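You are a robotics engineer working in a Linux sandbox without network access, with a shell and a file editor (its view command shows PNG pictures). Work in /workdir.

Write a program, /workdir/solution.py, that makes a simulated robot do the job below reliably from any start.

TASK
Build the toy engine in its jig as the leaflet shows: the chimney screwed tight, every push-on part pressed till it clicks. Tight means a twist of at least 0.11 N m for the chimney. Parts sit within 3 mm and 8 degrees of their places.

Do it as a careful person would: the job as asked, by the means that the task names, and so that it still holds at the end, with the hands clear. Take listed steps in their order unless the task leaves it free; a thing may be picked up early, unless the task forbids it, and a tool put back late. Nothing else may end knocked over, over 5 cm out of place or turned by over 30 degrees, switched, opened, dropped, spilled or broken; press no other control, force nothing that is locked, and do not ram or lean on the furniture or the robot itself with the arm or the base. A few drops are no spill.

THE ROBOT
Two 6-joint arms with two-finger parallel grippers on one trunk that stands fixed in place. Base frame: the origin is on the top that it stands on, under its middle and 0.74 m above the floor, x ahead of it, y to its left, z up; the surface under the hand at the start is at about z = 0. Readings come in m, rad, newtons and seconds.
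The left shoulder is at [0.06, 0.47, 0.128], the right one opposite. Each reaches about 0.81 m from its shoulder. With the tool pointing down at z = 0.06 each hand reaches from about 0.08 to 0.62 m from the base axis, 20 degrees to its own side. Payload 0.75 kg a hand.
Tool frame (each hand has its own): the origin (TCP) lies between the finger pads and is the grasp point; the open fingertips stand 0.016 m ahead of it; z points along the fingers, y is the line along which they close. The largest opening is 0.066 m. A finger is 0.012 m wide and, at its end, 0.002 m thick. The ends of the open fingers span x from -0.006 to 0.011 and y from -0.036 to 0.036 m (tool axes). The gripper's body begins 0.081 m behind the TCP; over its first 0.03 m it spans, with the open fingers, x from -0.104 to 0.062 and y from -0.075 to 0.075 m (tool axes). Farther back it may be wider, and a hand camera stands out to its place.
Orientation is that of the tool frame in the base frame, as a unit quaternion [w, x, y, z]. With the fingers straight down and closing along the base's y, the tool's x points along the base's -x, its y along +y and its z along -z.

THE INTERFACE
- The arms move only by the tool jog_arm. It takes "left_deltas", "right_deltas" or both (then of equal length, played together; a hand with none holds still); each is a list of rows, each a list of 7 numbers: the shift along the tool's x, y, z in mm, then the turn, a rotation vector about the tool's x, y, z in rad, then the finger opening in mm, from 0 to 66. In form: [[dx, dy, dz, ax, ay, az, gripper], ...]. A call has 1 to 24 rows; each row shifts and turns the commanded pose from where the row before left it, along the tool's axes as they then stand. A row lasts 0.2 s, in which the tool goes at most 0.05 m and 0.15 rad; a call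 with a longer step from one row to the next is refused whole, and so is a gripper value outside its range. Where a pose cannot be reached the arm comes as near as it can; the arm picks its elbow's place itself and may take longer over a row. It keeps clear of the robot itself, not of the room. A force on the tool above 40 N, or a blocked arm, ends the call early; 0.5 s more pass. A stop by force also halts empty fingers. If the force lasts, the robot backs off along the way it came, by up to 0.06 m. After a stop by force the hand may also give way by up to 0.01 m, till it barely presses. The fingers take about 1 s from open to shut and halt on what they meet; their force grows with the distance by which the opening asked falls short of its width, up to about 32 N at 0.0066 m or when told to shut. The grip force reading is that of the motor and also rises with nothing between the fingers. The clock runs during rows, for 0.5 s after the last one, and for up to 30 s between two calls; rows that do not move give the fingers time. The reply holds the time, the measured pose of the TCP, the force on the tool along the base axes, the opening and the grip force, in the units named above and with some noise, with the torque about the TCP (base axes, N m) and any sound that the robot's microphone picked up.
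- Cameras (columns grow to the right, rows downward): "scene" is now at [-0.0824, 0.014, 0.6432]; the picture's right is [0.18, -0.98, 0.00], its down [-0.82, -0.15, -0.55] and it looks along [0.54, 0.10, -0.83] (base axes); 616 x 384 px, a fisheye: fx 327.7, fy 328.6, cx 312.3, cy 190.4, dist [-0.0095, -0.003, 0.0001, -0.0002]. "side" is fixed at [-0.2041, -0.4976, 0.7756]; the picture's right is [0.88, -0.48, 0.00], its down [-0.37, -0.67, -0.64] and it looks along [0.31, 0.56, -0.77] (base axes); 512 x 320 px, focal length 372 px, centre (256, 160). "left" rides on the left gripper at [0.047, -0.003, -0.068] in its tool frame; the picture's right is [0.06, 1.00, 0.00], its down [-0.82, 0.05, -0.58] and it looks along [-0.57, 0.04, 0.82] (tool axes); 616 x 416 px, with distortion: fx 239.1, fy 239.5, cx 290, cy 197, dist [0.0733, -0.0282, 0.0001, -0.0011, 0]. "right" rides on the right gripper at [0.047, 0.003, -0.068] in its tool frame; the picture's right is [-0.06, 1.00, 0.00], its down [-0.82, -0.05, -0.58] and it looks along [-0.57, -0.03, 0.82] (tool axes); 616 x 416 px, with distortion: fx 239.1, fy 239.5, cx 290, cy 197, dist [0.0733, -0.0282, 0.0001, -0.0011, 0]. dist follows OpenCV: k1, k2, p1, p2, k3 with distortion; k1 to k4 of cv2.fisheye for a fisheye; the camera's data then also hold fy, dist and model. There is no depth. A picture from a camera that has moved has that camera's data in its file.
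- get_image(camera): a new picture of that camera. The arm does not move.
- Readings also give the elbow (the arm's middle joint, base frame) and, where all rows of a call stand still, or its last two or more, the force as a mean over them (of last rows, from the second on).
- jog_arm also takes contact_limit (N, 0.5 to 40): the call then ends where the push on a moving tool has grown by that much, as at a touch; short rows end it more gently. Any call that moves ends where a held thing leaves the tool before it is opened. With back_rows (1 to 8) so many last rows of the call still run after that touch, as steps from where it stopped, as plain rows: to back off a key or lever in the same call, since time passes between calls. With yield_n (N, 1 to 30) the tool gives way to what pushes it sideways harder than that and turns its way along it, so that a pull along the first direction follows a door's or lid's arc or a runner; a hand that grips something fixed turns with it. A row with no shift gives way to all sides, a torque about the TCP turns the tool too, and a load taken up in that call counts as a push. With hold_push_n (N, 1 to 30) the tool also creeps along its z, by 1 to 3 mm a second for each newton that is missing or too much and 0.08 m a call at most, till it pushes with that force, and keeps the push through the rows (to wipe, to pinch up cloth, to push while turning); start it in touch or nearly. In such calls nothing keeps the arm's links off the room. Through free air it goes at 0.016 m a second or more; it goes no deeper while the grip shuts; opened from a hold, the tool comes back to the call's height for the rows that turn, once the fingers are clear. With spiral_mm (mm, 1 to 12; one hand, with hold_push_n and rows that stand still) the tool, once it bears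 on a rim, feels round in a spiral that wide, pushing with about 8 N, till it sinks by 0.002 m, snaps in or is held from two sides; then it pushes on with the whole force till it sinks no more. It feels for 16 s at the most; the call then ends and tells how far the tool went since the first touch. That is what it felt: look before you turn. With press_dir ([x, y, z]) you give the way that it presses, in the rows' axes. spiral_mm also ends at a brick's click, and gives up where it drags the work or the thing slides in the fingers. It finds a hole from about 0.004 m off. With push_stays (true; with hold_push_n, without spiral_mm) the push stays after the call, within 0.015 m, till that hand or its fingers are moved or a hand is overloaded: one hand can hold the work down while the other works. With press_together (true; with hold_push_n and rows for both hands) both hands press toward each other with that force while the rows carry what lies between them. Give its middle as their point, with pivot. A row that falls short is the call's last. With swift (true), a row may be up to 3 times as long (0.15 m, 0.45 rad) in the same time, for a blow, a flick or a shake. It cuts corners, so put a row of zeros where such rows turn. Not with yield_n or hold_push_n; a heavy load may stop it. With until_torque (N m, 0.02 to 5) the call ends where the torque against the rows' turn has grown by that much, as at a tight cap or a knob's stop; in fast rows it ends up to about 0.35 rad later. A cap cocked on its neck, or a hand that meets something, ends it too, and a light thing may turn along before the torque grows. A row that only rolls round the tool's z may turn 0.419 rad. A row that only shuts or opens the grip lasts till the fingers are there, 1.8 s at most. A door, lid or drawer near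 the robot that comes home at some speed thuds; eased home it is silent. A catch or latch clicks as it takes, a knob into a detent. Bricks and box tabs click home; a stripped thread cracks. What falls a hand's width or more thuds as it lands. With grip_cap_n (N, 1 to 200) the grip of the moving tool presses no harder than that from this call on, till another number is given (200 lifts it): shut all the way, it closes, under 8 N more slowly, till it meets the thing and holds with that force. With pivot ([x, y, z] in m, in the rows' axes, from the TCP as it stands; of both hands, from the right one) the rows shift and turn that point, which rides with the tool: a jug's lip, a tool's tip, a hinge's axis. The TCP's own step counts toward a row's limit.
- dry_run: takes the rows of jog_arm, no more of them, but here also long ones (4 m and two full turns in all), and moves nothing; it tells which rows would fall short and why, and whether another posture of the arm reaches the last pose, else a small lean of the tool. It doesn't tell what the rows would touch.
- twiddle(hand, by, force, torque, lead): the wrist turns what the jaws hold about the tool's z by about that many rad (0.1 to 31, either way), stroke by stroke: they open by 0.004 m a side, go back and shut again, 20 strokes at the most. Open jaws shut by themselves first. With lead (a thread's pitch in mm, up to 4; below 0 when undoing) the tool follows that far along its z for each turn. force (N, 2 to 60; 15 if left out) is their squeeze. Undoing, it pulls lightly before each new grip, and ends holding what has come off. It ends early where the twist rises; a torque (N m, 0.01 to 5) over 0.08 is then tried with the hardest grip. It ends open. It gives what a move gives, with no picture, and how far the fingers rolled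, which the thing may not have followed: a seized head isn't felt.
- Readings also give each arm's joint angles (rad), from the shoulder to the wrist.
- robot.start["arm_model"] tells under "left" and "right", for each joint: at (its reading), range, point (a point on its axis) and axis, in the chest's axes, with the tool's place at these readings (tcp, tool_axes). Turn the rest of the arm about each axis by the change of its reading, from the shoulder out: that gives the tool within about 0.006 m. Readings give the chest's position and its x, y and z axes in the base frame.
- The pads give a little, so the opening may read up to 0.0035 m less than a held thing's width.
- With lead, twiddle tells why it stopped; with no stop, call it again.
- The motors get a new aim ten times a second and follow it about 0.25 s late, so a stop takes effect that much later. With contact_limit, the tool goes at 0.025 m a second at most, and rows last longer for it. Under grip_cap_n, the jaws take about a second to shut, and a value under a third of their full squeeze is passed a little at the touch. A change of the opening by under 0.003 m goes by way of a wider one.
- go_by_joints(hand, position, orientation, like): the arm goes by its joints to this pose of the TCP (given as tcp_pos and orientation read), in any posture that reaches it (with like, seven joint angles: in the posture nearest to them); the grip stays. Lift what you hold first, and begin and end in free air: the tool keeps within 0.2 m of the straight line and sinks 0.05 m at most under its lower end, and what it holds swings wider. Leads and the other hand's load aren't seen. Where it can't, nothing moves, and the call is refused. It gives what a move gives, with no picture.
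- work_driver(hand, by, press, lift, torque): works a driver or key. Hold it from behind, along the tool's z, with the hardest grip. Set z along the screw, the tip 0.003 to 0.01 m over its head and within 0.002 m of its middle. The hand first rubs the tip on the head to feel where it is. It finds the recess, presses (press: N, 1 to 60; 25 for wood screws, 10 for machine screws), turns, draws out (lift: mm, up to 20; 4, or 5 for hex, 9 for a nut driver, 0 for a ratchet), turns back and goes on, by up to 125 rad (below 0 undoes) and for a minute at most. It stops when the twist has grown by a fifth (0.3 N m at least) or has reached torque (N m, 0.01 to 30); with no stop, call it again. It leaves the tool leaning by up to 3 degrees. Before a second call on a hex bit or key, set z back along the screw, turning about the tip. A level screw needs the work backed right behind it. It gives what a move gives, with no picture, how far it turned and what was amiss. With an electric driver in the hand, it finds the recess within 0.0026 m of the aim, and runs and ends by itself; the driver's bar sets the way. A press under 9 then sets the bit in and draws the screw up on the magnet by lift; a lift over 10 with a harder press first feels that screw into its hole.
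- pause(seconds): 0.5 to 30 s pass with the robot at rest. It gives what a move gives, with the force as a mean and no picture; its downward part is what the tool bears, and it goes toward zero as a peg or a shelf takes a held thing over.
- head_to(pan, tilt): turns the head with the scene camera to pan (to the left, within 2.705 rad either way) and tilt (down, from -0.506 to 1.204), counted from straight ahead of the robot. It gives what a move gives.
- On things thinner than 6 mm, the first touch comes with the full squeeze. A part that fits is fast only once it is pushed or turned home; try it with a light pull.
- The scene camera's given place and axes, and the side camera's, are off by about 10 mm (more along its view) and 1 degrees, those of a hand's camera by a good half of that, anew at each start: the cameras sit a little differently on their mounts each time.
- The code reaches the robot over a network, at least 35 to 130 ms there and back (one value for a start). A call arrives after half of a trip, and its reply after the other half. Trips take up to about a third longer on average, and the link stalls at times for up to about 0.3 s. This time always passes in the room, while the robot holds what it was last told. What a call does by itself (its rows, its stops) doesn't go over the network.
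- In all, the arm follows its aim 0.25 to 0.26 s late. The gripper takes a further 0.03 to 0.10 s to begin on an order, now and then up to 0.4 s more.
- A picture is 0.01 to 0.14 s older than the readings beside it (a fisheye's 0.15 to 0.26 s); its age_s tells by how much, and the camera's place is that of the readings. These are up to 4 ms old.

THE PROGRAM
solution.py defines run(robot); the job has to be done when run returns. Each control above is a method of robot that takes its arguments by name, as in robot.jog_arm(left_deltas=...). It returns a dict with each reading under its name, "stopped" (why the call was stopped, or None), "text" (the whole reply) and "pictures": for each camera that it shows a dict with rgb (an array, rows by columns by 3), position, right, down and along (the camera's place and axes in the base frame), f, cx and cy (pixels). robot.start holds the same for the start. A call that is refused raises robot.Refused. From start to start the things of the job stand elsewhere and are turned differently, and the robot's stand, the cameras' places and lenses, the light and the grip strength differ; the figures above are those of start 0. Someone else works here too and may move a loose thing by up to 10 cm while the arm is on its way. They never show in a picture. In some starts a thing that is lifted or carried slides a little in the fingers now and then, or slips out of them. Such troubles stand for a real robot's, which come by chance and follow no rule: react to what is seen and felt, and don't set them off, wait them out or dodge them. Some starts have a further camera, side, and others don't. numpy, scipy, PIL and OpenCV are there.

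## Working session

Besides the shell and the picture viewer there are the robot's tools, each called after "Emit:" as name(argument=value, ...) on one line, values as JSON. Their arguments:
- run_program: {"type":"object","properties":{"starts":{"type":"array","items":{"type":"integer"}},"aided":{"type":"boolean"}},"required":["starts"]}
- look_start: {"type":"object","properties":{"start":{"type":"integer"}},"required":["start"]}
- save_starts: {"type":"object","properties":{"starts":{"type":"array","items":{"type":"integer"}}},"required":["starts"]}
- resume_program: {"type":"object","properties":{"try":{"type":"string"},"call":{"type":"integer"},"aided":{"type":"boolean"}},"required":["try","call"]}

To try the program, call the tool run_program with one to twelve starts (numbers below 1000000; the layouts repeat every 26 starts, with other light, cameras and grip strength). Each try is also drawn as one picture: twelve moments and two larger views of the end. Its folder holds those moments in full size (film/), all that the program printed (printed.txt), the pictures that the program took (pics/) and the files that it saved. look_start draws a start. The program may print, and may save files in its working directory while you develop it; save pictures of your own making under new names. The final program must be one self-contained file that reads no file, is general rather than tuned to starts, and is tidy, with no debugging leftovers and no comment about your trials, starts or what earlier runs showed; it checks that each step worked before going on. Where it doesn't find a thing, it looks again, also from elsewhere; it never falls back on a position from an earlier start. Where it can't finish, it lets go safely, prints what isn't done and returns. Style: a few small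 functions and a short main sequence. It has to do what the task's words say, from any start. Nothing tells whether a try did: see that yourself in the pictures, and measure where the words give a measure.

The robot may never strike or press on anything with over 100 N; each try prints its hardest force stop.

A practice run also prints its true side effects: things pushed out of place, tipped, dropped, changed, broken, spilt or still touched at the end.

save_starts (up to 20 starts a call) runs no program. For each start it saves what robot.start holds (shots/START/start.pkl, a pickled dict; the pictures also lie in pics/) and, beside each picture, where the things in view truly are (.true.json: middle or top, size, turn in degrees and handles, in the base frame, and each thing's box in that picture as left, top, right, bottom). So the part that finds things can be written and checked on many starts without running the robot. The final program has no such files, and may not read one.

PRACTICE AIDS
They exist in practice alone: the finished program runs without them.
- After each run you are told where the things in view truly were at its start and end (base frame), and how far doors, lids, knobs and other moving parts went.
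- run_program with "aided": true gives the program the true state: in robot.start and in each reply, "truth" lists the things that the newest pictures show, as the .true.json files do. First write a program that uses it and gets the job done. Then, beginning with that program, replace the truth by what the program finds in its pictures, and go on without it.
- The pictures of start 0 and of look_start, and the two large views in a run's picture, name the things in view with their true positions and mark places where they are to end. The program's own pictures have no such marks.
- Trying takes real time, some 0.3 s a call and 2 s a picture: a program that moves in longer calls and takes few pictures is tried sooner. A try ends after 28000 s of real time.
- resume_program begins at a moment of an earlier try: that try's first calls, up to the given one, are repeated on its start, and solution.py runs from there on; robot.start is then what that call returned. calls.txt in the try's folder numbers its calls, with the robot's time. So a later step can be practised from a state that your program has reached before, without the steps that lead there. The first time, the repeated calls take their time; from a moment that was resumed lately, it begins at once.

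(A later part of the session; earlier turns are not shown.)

```bash
cd /workdir && cat src/e_calibration.py src/f_bench.py
```

```text
# ---------------------------------------------------------------- calibration

JOINT_ERRORS = np.array([0.7, 0.5, 0.7, 2, 2, 2.5]) * DEG


def calibrate(arms, jig, sightings):
    """Sets the arms' joint offsets and camera mounts that explain the sightings best; gives the jig's pose.

    A sighting is an arm, its read joint angles (None for its own fingers), a fitted pose and that pose's doubt.
    """
    usual = np.r_[30, 30, 1, 0.002, 0.002, 0.1, np.tile(np.r_[JOINT_ERRORS, [5] * 3, [0.6 * DEG] * 3], len(arms))]
    errors = np.zeros(len(usual))
    for round_ in range(8):
        rows, misses = [np.diag(1 / usual)], [errors / usual]
        for arm, joints, seen, doubt in sightings:
            own, slopes = 6 + 12 * arms.index(arm), np.zeros((6, len(usual)))
            T = arm.given_mount @ step(errors[own + 6:own + 12]) @ seen
            slopes[:, own + 6:own + 12] = adjoint(inv(seen))
            if joints is not None:
                tool, by_joint = arm.chain(joints + errors[own:own + 6])
                slopes[:, :6] = -np.eye(6)
                slopes[:, own:own + 6] = adjoint(inv(T) @ pose(turn=-unstep(tool)[3:])) @ by_joint
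                T = inv(jig @ step(errors[:6])) @ tool @ T
            scale = inv(np.linalg.cholesky(doubt))
            if round_ > 2:
                scale /= np.sqrt(1 + (norm(scale @ unstep(T)) / 4) ** 2)
            rows.append(scale @ slopes)
            misses.append(scale @ unstep(T))
        errors -= np.linalg.lstsq(np.vstack(rows), np.concatenate(misses), rcond=None)[0]
    for arm, own in zip(arms, errors[6:].reshape(-1, 12)):
        arm.offsets, arm.mount = own[:6], arm.given_mount @ step(own[6:])
    return jig @ step(errors[:6])


def viewpoint(arm, point, distance, yaw=0, pitch=0, roll=0):
    """A tool pose from which the hand's camera sees a point between the fingers (angles in degrees)."""
    T = (flat(0, 0, 0, (yaw - 90) * arm.outward * DEG) @ pose(turn=-pitch * DEG * Y)
         @ pose(turn=-roll * arm.outward * DEG * X) @ FINGERS_DOWN)
    T[:3, 3] = point - T[:3, :3] @ (arm.mount[:3, 3] + distance * unit(np.array([-0.42, 0, 0.9])))
    return T


def learn_arm(bench, arm, first_guess, sightings):
    """Looks at the jig from many sides to learn where the hand and its camera truly are."""
    good = 0
    for *angles, roll in ((270, 0, 0, 0), (250, 30, 8, 0), (250, -30, 8, 0), (280, 0, 25, 0), (220, 0, -18, 0),
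                          (220, 0, 0, 18), (220, 0, 0, -14), (170, 0, 0, 0)):
        if not bench.visit(arm, [viewpoint(arm, bench.jig[:3, 3], *angles, roll + more) for more in (0, 8, 16, 26)]):
            continue
        view = arm.look()
        guess, doubt = bench.jig, doubt_at(bench.jig, view.pose, 4, 2 if good < 3 else 1)
        if not good:
            for _, found in Looks(alone('jig')).find([view], bench.jig[:3, 3], 80, count=1):
                guess = found @ flat(0, 0, 0, np.pi * (found[:2, 0] @ guess[:2, 0] < 0))
            doubt = spread((8, 8, 12), (3, 3, 4))
        fit = Fit(view, alone('jig'), inv(view.pose) @ guess, doubt, view.fingers)
        say('jig', angles, fit.quality)
        if fit.quality > 0.55:
            good += 1
            sightings.append((arm, view.joints, fit.pose, 2 * fit.doubt + doubt_at(bench.jig, view.pose, 0.7, 0.15)))
            if good > 3:
                fit = Fit(view, fingers(66), inv(arm.mount), doubt_at(arm.tool, view.pose, 2, 0.3))
                sightings += [(arm, None, fit.pose, 9 * fit.doubt + spread(0.3, 0.3))] * bool(fit.quality > 0.5)
            bench.jig = calibrate(bench.arms, first_guess, sightings)
    say('learnt', six(bench.jig), arm.offsets / DEG, six(inv(arm.given_mount) @ arm.mount))
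    if good < 5:
        raise Trouble(f'the {arm.side} hand does not see the jig well enough')


# ---------------------------------------------------------------- the work place

HAND = np.vstack([Shape([solid], 14).points for solid in (
    box(DARK, (-24, 24), (-75, 75), (-111, -81)), box(DARK, (-112, -20), (-22, 22), (-150, -95)),
    box(DARK, (20, 62), (-14, 14), (-90, -60)), box(DARK, (-40, 40), (-40, 40), (-230, -111)))])
FINGER = Shape([(DARK, np.vstack([box(DARK, (-4, 8.5), (0, 2), [16])[1], box(DARK, (-19, 25), (0, 30), [-40])[1]]))], 5).points
PARKING = ((290, 440, 140), (240, 440, 140), (330, 400, 160), (300, 300, 200))
HEAD_TURNS = ((0, 1.2), (0.8, 1.1), (-0.8, 1.1), (0, 0.8), (2, 1.2), (-2, 1.2))


def seat_of(part):
    return flat(part.seat[0], 0, part.seat[1])


def centre_of(part, T):
    return carry(T, middle_of(part.name))


@cache
def looks(name, rest):
    return Looks(alone(name, rests(name)[rest]))


class Bench:
    """The robot, and what it knows of the things round it."""

    def __init__(self, robot):
        self.robot, self.arms = robot, [Arm(robot, 'left'), Arm(robot, 'right')]
        self.jig = self.engine = self.table = None
        self.todo, self.loose, self.fallen, self.built, self.tried = WORKS + BODY, {}, {}, [], []
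        self.fixtures = alone('post') + [(SHAPES['shoulder'], flat(*arm.pivots[0, :2])) for arm in self.arms]

    def others(self, but=None):
        """All things that stand about, as (shape, pose) pairs."""
        loose = [(SHAPES[part.name], T) for part, T in self.loose.items() if part != but]
        return self.fixtures + loose + placed(self.built, self.engine)

    def lose(self, part, where):
        """Notes that a part, last at this pose, may now lie anyhow."""
        self.loose.pop(part, None)
        self.fallen[part] = where

    def room(self, arm, poses, opening, but=None):
        """How near the hand, with what it holds, comes to anything at each of these poses."""
        points = [HAND, FINGER + (0, opening / 2, 0), FINGER * (1, -1, 1) - (0, opening / 2, 0)]
        if arm.held is not None and but is None:
            load = SHAPES[self.todo[0].name].points
            for swing in (-0.2, 0.2):
                points.append(carry(turned(PAD, swing * Y) @ inv(PAD) @ arm.held, load[::len(load) // 120 + 1]))
        points = np.array([carry(T, np.vstack(points)) for T in poses])
        return np.minimum(clearance(points, self.others(but)).min(1), points[:, :len(HAND), 2].min(1) + 2)

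    def plan(self, arm, target, then=()):
        """The way up, across and down to a pose that keeps clearest of everything and allows what comes then."""
        start, ways = arm.tool, []
        spin = (arm.heading(target) - arm.heading(start)) / 2 * Z
        for height in (0, 75, 95, 120, 150, 190, 240):
            first, last = (raised(T, max(height - T[2, 3], 0)) for T in (start, target))
            half = gap(turned(first, spin), turned(last, -spin)) / 2
            middle = pose(half[:3]) @ turned(turned(first, spin), half[3:])
            away = unit((middle[:3, 3] - arm.pivots[0]) * (1, 1, 0))
            for aside in (0 * X, half[:3] * (1, -1, 0), half[:3] * (-1, 1, 0), 60 * X, -60 * X, 50 * away, 110 * away):
                way = [first, pose(aside) @ middle, last, target]
                poses = [T for a, b in zip([start, *way], way) for T in between(a, b, 15, 0.12)]
                strain = arm.strain(poses)[2:].sum() / 4
                if strain < np.inf:
                    crowding = np.maximum(22 - self.room(arm, poses, max(arm.opening, arm.gap)), 0)
                    ways.append((-len(poses) - strain - (crowding ** 2).sum() / 8, way))
        return next((way for _, way in best_first(ways)[:6] if arm.allows([*way, *then])), None)

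    def travel(self, arm, target):
        way = self.plan(arm, target)
        if way is None:
            raise Trouble('no clear way')
        say('way', [T[:3, 3].round() for T in way])
        arm.go(*way)

    def visit(self, arm, targets):
        """Goes to the first of these poses that is free and can be reached; tells whether there was one."""
        for target in targets:
            way = self.room(arm, [target], 66)[0] > 15 and self.plan(arm, target)
            if way:
                arm.go(*way)
                return True
        return False

    def park(self, arm):
        """Takes the hand out of the way, and out of the view of the head's camera."""
        targets = [flat(x, y * arm.outward, z, -90 * DEG * arm.outward) @ FINGERS_DOWN for x, y, z in PARKING]
        if self.jig is None and norm(gap(arm.tool, targets[0])[:3]) > 40:
            arm.go(flat(240, arm.tool[1, 3], 200) @ FINGERS_DOWN, targets[0])
        if min(norm(gap(arm.tool, target)[:3]) for target in targets) > 40:
            self.visit(arm, targets)

    def work_with(self, front):
        """Gives the arm on that end of the jig, and parks the other."""
        idle, arm = sorted(self.arms, key=lambda arm: (arm.pivots[0] @ self.jig[:3, 0]) * (1 if front else -1))
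        self.park(idle)
        self.engine = raised(self.jig, BED)
        return arm

    def loose_joints(self):
        """How many of the push-on parts that are on have not clicked, or have popped since."""
        return sum(part.clicks for part in WORKS + BODY if part not in self.todo) - sum(arm.snaps - arm.pops for arm in self.arms)

    def head_views(self):
        """Pictures from the head in one direction after another, set right by the jig once that is known."""
        for pan, tilt in HEAD_TURNS:
            for arm in self.arms:
                self.park(arm)
            self.robot.head_to(pan=pan, tilt=tilt)
            view = View(self.robot.get_image(camera='scene')['pictures']['scene'])
            if self.jig is not None:
                group = alone('jig') + placed(self.built, flat(0, 0, BED))
                fit = Fit(view, group, inv(view.pose) @ self.jig, doubt_at(self.jig, view.pose, (10, 10, 15), 1))
                say('anchor', fit.quality, six(inv(view.pose) @ self.jig @ inv(fit.pose)))
                view.pose = self.jig @ inv(fit.pose) if fit.quality > 0.35 else view.pose
            yield view

    def find(self, group, least, bias=0.08):
        """Where a large thing stands, and the picture that shows it; None if no picture does."""
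        for view in self.head_views():
            middle, heading = (np.zeros(3), 0) if self.jig is None else (self.jig[:3, 3], yaw_of(self.jig))
            for score, T in Looks(group).find([view], middle, 520, heading, bias)[:1]:
                say('large', score, six(T))
                if score > least:
                    return T, view
        return None, None

    def find_jig(self):
        """The jig's front is the end with the red arrow."""
        T, view = self.find(alone('jig'), 0.25)
        if T is None:
            raise Trouble('the jig is not to be seen')
        arrow = np.array([[(end * x, y, 5.4) for x in (98, 101, 104) for y in (-3, 0, 3)] for end in (1, -1)])
        redness = sample(view.tints, view.project(carry(inv(view.pose) @ T, arrow)))[..., 0].max(1)
        say('arrow', redness)
        self.jig = T @ flat(0, 0, 0, np.pi * redness.argmax())

    def find_table(self):
        """The table's outline, which also tells how far the elbows may stick out."""
        view = next(self.head_views())
        grid = np.stack(np.meshgrid(np.arange(-700, 700, 10), np.arange(-900, 900, 10), [0]), -1)[:, :, 0]
        points = carry(inv(view.pose), grid)
        table = (sample(view.like(TABLE), view.project(points)) > 0.3) & view.shows(points)
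        table = grid[cv2.morphologyEx(table.astype(np.uint8), cv2.MORPH_OPEN, np.ones((3, 3))) > 0, :2]
        self.table = ConvexHull(table).equations
        for arm in self.arms:
            arm.elbow_room = np.percentile(arm.outward * (table[:, 1] - arm.pivots[0, 1]), 99.7) - 85
            say('elbow room', arm.elbow_room)

    def find_fixtures(self):
        """The leaflet on its stand, and the rack with the wheelsets."""
        self.fixtures = self.fixtures[:3] + alone('jig', self.jig)
        leaflet, _ = self.find(alone('leaflet'), 0.2, bias=1)
        rack, _ = self.find(alone('rack') + [(SHAPES[part.name], flat(x, 0, RACK)) for part, x in SLOTS.items()], 0.1)
        if leaflet is not None:
            self.fixtures += alone('leaflet', leaflet)
        if rack is not None:
            rack = rack @ flat(0, 0, 0, np.pi * (rack[:2, 0] @ self.jig[:2, 0] < 0))
            self.fixtures += alone('rack', rack)
            self.loose = {part: rack @ flat(x, 0, RACK) for part, x in SLOTS.items()}

    def margin(self, points):
        """How far inside the table's edge the outermost of these points lies."""
        return -(np.atleast_2d(points)[:, :2] @ self.table[:, :2].T + self.table[:, 2]).max()

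    def spot(self, views, part, middle, radius):
        """Where a part may lie, as (score, pose) pairs: upright, unless it has fallen; askew only if two views show it."""
        found, others = [], self.others(part)
        for view in views:
            view.expect(others)
        for i, rest in enumerate(rests(part.name)[:None if part in self.fallen else 1]):
            for score, T in looks(part.name, i).find(views, middle, radius, yaw_of(self.jig), count=6 // len(views), askew=len(views) > 1):
                centre = centre_of(part, T @ rest)[None]
                if self.margin(centre) > -20 and clearance(centre, others)[0] > (0 if part in self.fallen else 6):
                    found.append((score, T @ rest))
        return best_first(found)

    def survey(self):
        """Finds the parts on the table, the large ones first, looking round till all are found."""
        for view in self.head_views():
            for part in sorted(set(self.todo) - set(self.loose), key=lambda part: (-size_of(part.name), part)):
                for score, T in self.spot([view], part, self.jig[:3, 3], 520)[:1]:
                    say('survey', part.name, score, six(T))
                    if score > 0.1:
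                        self.loose[part] = T
            if len(self.loose) == len(self.todo):
                return


# ---------------------------------------------------------------- finding a part that was moved or fell

def hand_views(bench, arm, point, distance, most):
    """Pictures of a point from different sides, as far as the hand can go there."""
    views, arm.opening = [], 66
    for pitch, roll in ((0, 0), (0, 26), (26, 0), (-22, 10), (22, 32), (0, -22)):
        if len(views) < most and bench.visit(arm, [viewpoint(arm, point, distance, yaw, pitch, roll) for yaw in (0, 30, -30, 60)]):
            views.append(arm.look())
    return views


def explain(bench, views, part, where):
    """(score, pose) pairs for the part, the best first: just where it was thought to lie, or anywhere near."""
    found, rest = bench.spot(views, part, centre_of(part, where), 110), rests(part.name)
    twin, i = max(product(where @ twins(part.name), range(len(rest))), key=lambda pair: pair[0][2, :3] @ rest[pair[1]][2, :3])
    score, T = looks(part.name, i).judge(views, twin @ inv(rest[i]), askew=len(views) > 1)
    say('explain', score, [(round(score, 2), six(inv(where) @ T).round()) for score, T in found[:3]])
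    return best_first([(score * (1.1 if len(views) == 1 else 0.85), T @ rest[i]), *found])


def leads(bench, arm, part, last):
    """Poses at which a lost part may be: where it was last, then what wide pictures show, the nearer the likelier."""
    yield last
    tried = [centre_of(part, last)]
    wide = (view for point in [tried[0] * (1, 1, 0), *[carry(bench.jig, (x, y, 0)) for x in (-230, 230, 0) for y in (-80, 120)]]
            for view in hand_views(bench, arm, point, 280, 1))
    for view in chain(islice(wide, 1), bench.head_views(), wide):
        found, before = bench.spot([view], part, tried[0], 480), len(tried)
        for score, T in best_first((score / (1 + norm(gap(last, T)[:2]) / 400), T) for score, T in found):
            if score > 0.05 and len(tried) < before + 2 and norm((centre_of(part, T) - tried)[:, :2]).min() > 25:
                say('lead', score, six(T))
                tried.append(centre_of(part, T))
                yield T


def search_for(bench, arm, part):
    """Checks one lead after another from close by, asking less of the pictures the longer it takes."""
    found = []
    for count, where in enumerate(leads(bench, arm, part, bench.fallen.setdefault(part, bench.jig))):
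        views = hand_views(bench, arm, centre_of(part, where), 140 + size_of(part.name), 2)
        found = best_first(found + explain(bench, views, part, where)) if views else found
        if found and found[0][0] > 0.24 * 0.85 ** count:
            break
    if not found or found[0][0] < 0.08:
        raise Trouble('it is not to be seen')
    say('FOUND', part.name, found[0][0], six(found[0][1]))
    bench.loose[part] = where = found[0][1]
    if tilt_of(where) < DEG and clearance(carry(where, SHAPES[part.name].points), bench.others(part)).min() > 4:
        del bench.fallen[part]
```

Emit:
run_program(starts=[130,133,135,146,149,151])

```text
start 130: the program ran to its end; ended at 1349 s after 816 calls; force stops 0; side effects: none; picture: runs/045_start130/film.png
truly, at the start (base frame, m): engine chassis middle [0.041, 0.218, 0.012], turned -92.0 degrees; geared wheelset middle [0.14, 0.26, 0.026], turned -90.0 degrees; plain wheelset middle [0.14, 0.312, 0.026], turned -90.0 degrees; plain wheelset middle [0.14, 0.208, 0.026], turned -90.0 degrees; engine motor middle [0.243, 0.106, 0.008], turned -106.0 degrees; ballast weight middle [0.251, 0.272, 0.011], turned -56.0 degrees; green boiler middle [0.116, -0.173, 0.025], turned -94.0 degrees; green cell middle [0.153, 0.377, 0.007], turned -119.0 degrees; red footplate middle [0.033, -0.177, 0.035], turned -93.0 degrees; chimney middle [0.247, -0.082, 0.015], turned -101.0 degrees; yellow dome middle [0.275, -0.217, 0.009], turned -60.0 degrees; headlamp middle [0.171, -0.298, 0.009], turned -109.0 degrees; blue cab middle [0.084, -0.314, 0.022], turned -106.0 degrees; cab roof middle [0.297, -0.164, 0.007], turned -91.0 degrees; coal bunker middle [0.376, -0.173, 0.012], turned -68.0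 degrees; engine leaflet middle [0.413, 0.096, 0.133], turned -89.0 degrees
truly, at the end (base frame, m): engine chassis middle [0.165, 0.026, 0.034], turned -90.0 degrees; geared wheelset middle [0.165, 0.06, 0.03], turned -90.0 degrees; plain wheelset middle [0.165, 0.016, 0.03], turned -90.0 degrees; plain wheelset middle [0.165, -0.028, 0.03], turned -90.0 degrees; engine motor middle [0.165, 0.076, 0.038], turned -90.0 degrees; ballast weight middle [0.165, -0.046, 0.035], turned -90.0 degrees; green boiler middle [0.166, -0.008, 0.079], turned -90.0 degrees; green cell middle [0.165, 0.016, 0.04], turned -90.0 degrees; red footplate middle [0.165, 0.019, 0.072], turned -90.0 degrees; chimney middle [0.165, -0.037, 0.11], turned -115.0 degrees; yellow dome middle [0.166, -0.001, 0.105], turned -66.0 degrees; headlamp middle [0.165, -0.059, 0.063], turned -89.0 degrees; blue cab middle [0.165, 0.058, 0.076], turned -90.0 degrees; cab roof middle [0.165, 0.058, 0.099], turned -90.0 degrees; coal bunker middle [0.165, 0.092, 0.066], turned -90.0 degrees; small parts carton middle [0.545, 0.48, 0.065], turned -84.0 degrees
dome: it has slid in the fingers
The engine is built.

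start 133: the program ran to its end; ended at 1277 s after 814 calls; force stops 0; side effects: none; picture: runs/045_start133/film.png
truly, at the start (base frame, m): engine chassis middle [0.018, 0.154, 0.012], turned -105.0 degrees; geared wheelset middle [0.14, 0.26, 0.026], turned -90.0 degrees; plain wheelset middle [0.14, 0.312, 0.026], turned -90.0 degrees; plain wheelset middle [0.14, 0.208, 0.026], turned -90.0 degrees; engine motor middle [0.347, 0.053, 0.008], turned -77.0 degrees; ballast weight middle [0.318, 0.227, 0.011], turned -75.0 degrees; green boiler middle [0.172, -0.162, 0.025], turned -101.0 degrees; green cell middle [0.302, 0.293, 0.007], turned -65.0 degrees; red footplate middle [0.042, -0.268, 0.035], turned -100.0 degrees; chimney middle [0.106, -0.136, 0.015], turned -122.0 degrees; yellow dome middle [0.329, -0.077, 0.009], turned -85.0 degrees; headlamp middle [0.235, -0.167, 0.009], turned -114.0 degrees; blue cab middle [0.197, -0.333, 0.022], turned -106.0 degrees; cab roof middle [0.298, -0.154, 0.007], turned -93.0 degrees; coal bunker middle [0.277, -0.262, 0.012], turned -79.0 degrees; engine leaflet middle [0.506, 0.029, 0.133], turned -86.0 degrees
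truly, at the end (base frame, m): engine chassis middle [0.164, 0.026, 0.034], turned -90.0 degrees; geared wheelset middle [0.165, 0.06, 0.03], turned -90.0 degrees; plain wheelset middle [0.164, 0.016, 0.03], turned -90.0 degrees; plain wheelset middle [0.165, -0.028, 0.03], turned -89.0 degrees; engine motor middle [0.164, 0.076, 0.038], turned -91.0 degrees; ballast weight middle [0.165, -0.046, 0.035], turned -90.0 degrees; green boiler middle [0.165, -0.008, 0.079], turned -90.0 degrees; green cell middle [0.164, 0.017, 0.041], turned -90.0 degrees; red footplate middle [0.164, 0.02, 0.072], turned -90.0 degrees; chimney middle [0.164, -0.036, 0.11], turned -140.0 degrees; yellow dome middle [0.165, -0.001, 0.105], turned -77.0 degrees; headlamp middle [0.165, -0.059, 0.063], turned -88.0 degrees; blue cab middle [0.164, 0.059, 0.076], turned -90.0 degrees; cab roof middle [0.164, 0.059, 0.099], turned -90.0 degrees; coal bunker middle [0.164, 0.092, 0.066], turned -90.0 degrees; small parts carton middle [0.545, 0.48, 0.065], turned -84.0 degrees
dome: it has slid in the fingers
The engine is built.

start 135: the program ran to its end; ended at 1229 s after 743 calls; force stops 0; side effects: none; picture: runs/045_start135/film.png
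truly, at the start (base frame, m): engine chassis middle [-0.003, 0.283, 0.012], turned -92.0 degrees; geared wheelset middle [0.14, 0.26, 0.026], turned -90.0 degrees; plain wheelset middle [0.14, 0.312, 0.026], turned -90.0 degrees; plain wheelset middle [0.14, 0.208, 0.026], turned -90.0 degrees; engine motor middle [0.292, 0.061, 0.008], turned -56.0 degrees; ballast weight middle [0.195, 0.203, 0.011], turned -89.0 degrees; green boiler middle [0.169, -0.165, 0.025], turned -87.0 degrees; green cell middle [0.274, 0.256, 0.007], turned -100.0 degrees; red footplate middle [-0.001, -0.239, 0.035], turned -95.0 degrees; chimney middle [0.323, -0.055, 0.015], turned -75.0 degrees; yellow dome middle [0.249, -0.199, 0.009], turned -52.0 degrees; headlamp middle [0.267, -0.143, 0.009], turned -83.0 degrees; blue cab middle [0.116, -0.259, 0.022], turned -102.0 degrees; cab roof middle [0.329, -0.128, 0.007], turned -107.0 degrees; coal bunker middle [0.304, -0.23, 0.012], turned -92.0 degrees; engine leaflet middle [0.497, 0.085, 0.133], turned -89.0 degrees
truly, at the end (base frame, m): engine chassis middle [0.165, 0.026, 0.034], turned -90.0 degrees; geared wheelset middle [0.164, 0.059, 0.03], turned -90.0 degrees; plain wheelset middle [0.164, 0.015, 0.03], turned -90.0 degrees; plain wheelset middle [0.164, -0.029, 0.03], turned -90.0 degrees; engine motor middle [0.165, 0.076, 0.038], turned -90.0 degrees; ballast weight middle [0.165, -0.046, 0.035], turned -90.0 degrees; green boiler middle [0.165, -0.008, 0.079], turned -90.0 degrees; green cell middle [0.165, 0.016, 0.04], turned -90.0 degrees; red footplate middle [0.165, 0.019, 0.072], turned -90.0 degrees; chimney middle [0.165, -0.037, 0.11], turned -98.0 degrees; yellow dome middle [0.165, -0.001,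 0.105], turned -59.0 degrees; headlamp middle [0.165, -0.059, 0.063], turned -90.0 degrees; blue cab middle [0.165, 0.058, 0.076], turned -90.0 degrees; cab roof middle [0.165, 0.058, 0.099], turned -90.0 degrees; coal bunker middle [0.165, 0.092, 0.066], turned -90.0 degrees; small parts carton middle [0.545, 0.48, 0.065], turned -84.0 degrees
roof: something is in the way
The engine is built.

start 146: the program ran to its end; ended at 32 s after 14 calls; force stops 0; side effects: none; picture: runs/045_start146/film.png
truly, at the start (base frame, m): engine chassis middle [0.189, -0.23, 0.012], turned 90.0 degrees; geared wheelset middle [0.11, -0.21, 0.026], turned 90.0 degrees; plain wheelset middle [0.11, -0.262, 0.026], turned 90.0 degrees; plain wheelset middle [0.11, -0.158, 0.026], turned 90.0 degrees; engine motor middle [-0.067, -0.086, 0.008], turned 87.0 degrees; ballast weight middle [0.052, -0.198, 0.011], turned 82.0 degrees; green boiler middle [0.158, 0.205, 0.025], turned 75.0 degrees; green cell middle [0.019, -0.328, 0.007], turned 106.0 degrees; red footplate middle [0.243, 0.156, 0.035], turned 86.0 degrees; chimney middle [0.081, 0.243, 0.015], turned 100.0 degrees; yellow dome middle [0.031, 0.176, 0.009], turned 66.0 degrees; headlamp middle [-0.104, 0.266, 0.009], turned 97.0 degrees; blue cab middle [0.23, 0.367, 0.022], turned 77.0 degrees; cab roof middle [-0.063, 0.159, 0.007], turned 65.0 degrees; coal bunker middle [-0.092, 0.324, 0.012], turned 74.0 degrees
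truly, at the end (base frame, m): engine chassis middle [0.189, -0.23, 0.012], turned 90.0 degrees; geared wheelset middle [0.11, -0.21, 0.026], turned 90.0 degrees; plain wheelset middle [0.11, -0.262, 0.026], turned 90.0 degrees; plain wheelset middle [0.11, -0.158, 0.026], turned 90.0 degrees; engine motor middle [-0.067, -0.086, 0.008], turned 87.0 degrees; ballast weight middle [0.052, -0.198, 0.011], turned 82.0 degrees; green boiler middle [0.158, 0.205, 0.025], turned 75.0 degrees; green cell middle [0.019, -0.328, 0.007], turned 106.0 degrees; red footplate middle [0.243, 0.156, 0.035], turned 86.0 degrees; chimney middle [0.081, 0.243, 0.015], turned 100.0 degrees; yellow dome middle [0.031, 0.176, 0.009], turned 66.0 degrees; headlamp middle [-0.104, 0.266, 0.009], turned 97.0 degrees; blue cab middle [0.23, 0.367, 0.022], turned 77.0 degrees; cab roof middle [-0.063, 0.159, 0.007], turned 65.0 degrees; coal bunker middle [-0.092, 0.324, 0.012], turned 74.0 degrees
Stopped: the jig is not to be seen. Not put on: chassis, geared wheelset, wheelset, wheelset, motor, weight, cell, footplate, boiler, chimney, dome, headlamp, bunker, cab, roof

start 149: the program crashed; ended at 0 s after 0 calls; force stops 0; side effects: none; picture: runs/045_start149/film.png
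truly, at the start (base frame, m): engine chassis middle [0.006, 0.165, 0.012], turned -92.0 degrees; geared wheelset middle [0.14, 0.26, 0.026], turned -90.0 degrees; plain wheelset middle [0.14, 0.312, 0.026], turned -90.0 degrees; plain wheelset middle [0.14, 0.208, 0.026], turned -90.0 degrees; engine motor middle [0.266, 0.18, 0.008], turned -89.0 degrees; ballast weight middle [0.225, 0.274, 0.011], turned -78.0 degrees; green boiler middle [0.162, -0.183, 0.025], turned -81.0 degrees; green cell middle [0.273, 0.276, 0.007], turned -87.0 degrees; red footplate middle [0.038, -0.155, 0.035], turned -72.0 degrees; chimney middle [0.263, -0.139, 0.015], turned -73.0 degrees; yellow dome middle [0.29, -0.214, 0.009], turned -84.0 degrees; headlamp middle [0.325, -0.25, 0.009], turned -75.0 degrees; blue cab middle [0.165, -0.292, 0.022], turned -92.0 degrees; cab roof middle [0.268, -0.078, 0.007], turned -57.0 degrees; coal bunker middle [0.251, -0.303, 0.012], turned -69.0 degrees; engine leaflet middle [0.437, -0.012, 0.133], turned -89.0 degrees
truly, at the end (base frame, m): engine chassis middle [0.006, 0.165, 0.012], turned -92.0 degrees; geared wheelset middle [0.14, 0.26, 0.026], turned -90.0 degrees; plain wheelset middle [0.14, 0.312, 0.026], turned -90.0 degrees; plain wheelset middle [0.14, 0.208, 0.026], turned -90.0 degrees; engine motor middle [0.266, 0.18, 0.008], turned -89.0 degrees; ballast weight middle [0.225, 0.274, 0.011], turned -78.0 degrees; green boiler middle [0.162, -0.183, 0.025], turned -81.0 degrees; green cell middle [0.273, 0.276, 0.007], turned -87.0 degrees; red footplate middle [0.038, -0.155, 0.035], turned -72.0 degrees; chimney middle [0.263, -0.139, 0.015], turned -73.0 degrees; yellow dome middle [0.29, -0.214, 0.009],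 turned -84.0 degrees; headlamp middle [0.325, -0.25, 0.009], turned -75.0 degrees; blue cab middle [0.165, -0.292, 0.022], turned -92.0 degrees; cab roof middle [0.268, -0.078, 0.007], turned -57.0 degrees; coal bunker middle [0.251, -0.303, 0.012], turned -69.0 degrees; engine leaflet middle [0.437, -0.012, 0.133], turned -89.0 degrees
Traceback (most recent call last):
  File "solution.py", line 1759, in run
    try: _run(robot)
         ~~~~^^^^^^^
  File "solution.py", line 1699, in run
    bench = Bench(robot)
  File "solution.py", line 1020, in __init__
    self.robot, self.arms = robot, [Arm(robot, 'left'), Arm(robot, 'right')]
                                    ~~~^^^^^^^^^^^^^^^
  File "solution.py", line 757, in __init__
    self.sag, self.trail = self.joints - self.solve(self.command, self.joints), TRAIL
                           ~~~~~~~~~~~~^~~~~~~~~~~~~~~~~~~~~~~~~~~~~~~~~~~~~~~
TypeError: unsupported operand type(s) for -: 'float' and 'NoneType'

start 151: the program ran to its end; ended at 1377 s after 844 calls; force stops 0; side effects: none; picture: runs/045_start151/film.png
truly, at the start (base frame, m): engine chassis middle [0.023, 0.228, 0.012], turned -76.0 degrees; geared wheelset middle [0.14, 0.26, 0.026], turned -90.0 degrees; plain wheelset middle [0.14, 0.312, 0.026], turned -90.0 degrees; plain wheelset middle [0.14, 0.208, 0.026], turned -90.0 degrees; engine motor middle [0.201, 0.18, 0.008], turned -84.0 degrees; ballast weight middle [0.209, 0.246, 0.011], turned -76.0 degrees; green boiler middle [0.138, -0.163, 0.025], turned -83.0 degrees; green cell middle [0.263, 0.374, 0.007], turned -49.0 degrees; red footplate middle [0.039, -0.198, 0.035], turned -104.0 degrees; chimney middle [0.252, -0.155, 0.015], turned -84.0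 degrees; yellow dome middle [0.199, -0.18, 0.009], turned -53.0 degrees; headlamp middle [0.226, -0.27, 0.009], turned -79.0 degrees; blue cab middle [0.268, -0.324, 0.022], turned -65.0 degrees; cab roof middle [0.317, -0.167, 0.007], turned -90.0 degrees; coal bunker middle [0.312, -0.249, 0.012], turned -92.0 degrees; engine leaflet middle [0.444, 0.099, 0.133], turned -73.0 degrees
truly, at the end (base frame, m): engine chassis middle [0.165, 0.026, 0.034], turned -90.0 degrees; geared wheelset middle [0.164, 0.059, 0.03], turned -89.0 degrees; plain wheelset middle [0.164, 0.015, 0.03], turned -90.0 degrees; plain wheelset middle [0.163, -0.028, 0.03], turned -90.0 degrees; engine motor middle [0.164, 0.076, 0.038], turned -91.0 degrees; ballast weight middle [0.165, -0.046, 0.035], turned -90.0 degrees; green boiler middle [0.164, -0.008, 0.079], turned -90.0 degrees; green cell middle [0.164, 0.016, 0.041], turned -90.0 degrees; red footplate middle [0.165, 0.02, 0.072], turned -90.0 degrees; chimney middle [0.165, -0.036, 0.11], turned -99.0 degrees; yellow dome middle [0.164, -0.001, 0.105], turned -51.0 degrees; headlamp middle [0.165, -0.059, 0.063], turned -90.0 degrees; blue cab middle [0.165, 0.059, 0.076], turned -90.0 degrees; cab roof middle [0.164, 0.059, 0.099], turned -90.0 degrees; coal bunker middle [0.165, 0.092, 0.066], turned -90.0 degrees; small parts carton middle [0.545, 0.48, 0.065], turned -84.0 degrees
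roof: it has been moved
roof: something is in the way
The engine is built.
```

```bash
cd /workdir; cat runs/045_start146/log.txt | head -30; ls runs/045_start146/pics runs/045_start149 runs/045_start149/pics; cat runs/045_start146/calls.txt | cut -c1-200
```

```text
[4] large 0.22 [ 79.86 24.51 0. 0. 0. -89.79]
[6] large 0.24 [ 89.41 14.54 0. 0. 0. -89.68]
[8] large 0.2 [ 74.78 39.24 0. 0. 0. -89.77]
[10] large 0.25 [68.43 21.36 0. 0. 0. 90.16]
[12] large 0.22 [113.09 26.83 0. 0. 0. -87.6 ]
[14] large 0.09 [ 124.26 -182.92 0. 0. 0. -89.76]
[14] END real 48 cpu 11 sim 31 mem 232
runs/045_start146/pics:
000_left.json
000_left.png
000_right.json
000_right.png
000_scene.json
000_scene.png
000_side.json
000_side.png
005_scene.json
005_scene.png
007_scene.json
007_scene.png
009_scene.json
009_scene.png
011_scene.json
011_scene.png
013_scene.json
013_scene.png
015_scene.json
015_scene.png

runs/045_start149:
film
film.png
log.txt
pics
printed.txt
solution.py
views.pkl

runs/045_start149/pics:
000_left.json
000_left.png
000_right.json
000_right.png
000_scene.json
000_scene.png
000_side.json
000_side.png
1 5.0 s jog_arm
2 9.8 s jog_arm
3 10.9 s head_to
4 11.0 s get_image
5 14.4 s head_to
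6 14.5 s get_image
7 19.0 s head_to
8 19.1 s get_image
9 22.4 s head_to
10 22.4 s get_image
11 26.6 s head_to
12 26.6 s get_image
13 31.4 s head_to
14 31.5 s get_image
```

Emit:
save_starts(starts=[149,146])

```text
shots/149: start.pkl, pics/000_scene.true.json, pics/000_right.true.json, pics/000_left.true.json, pics/000_side.true.json
shots/146: start.pkl, pics/000_scene.true.json, pics/000_right.true.json, pics/000_left.true.json, pics/000_side.true.json
```

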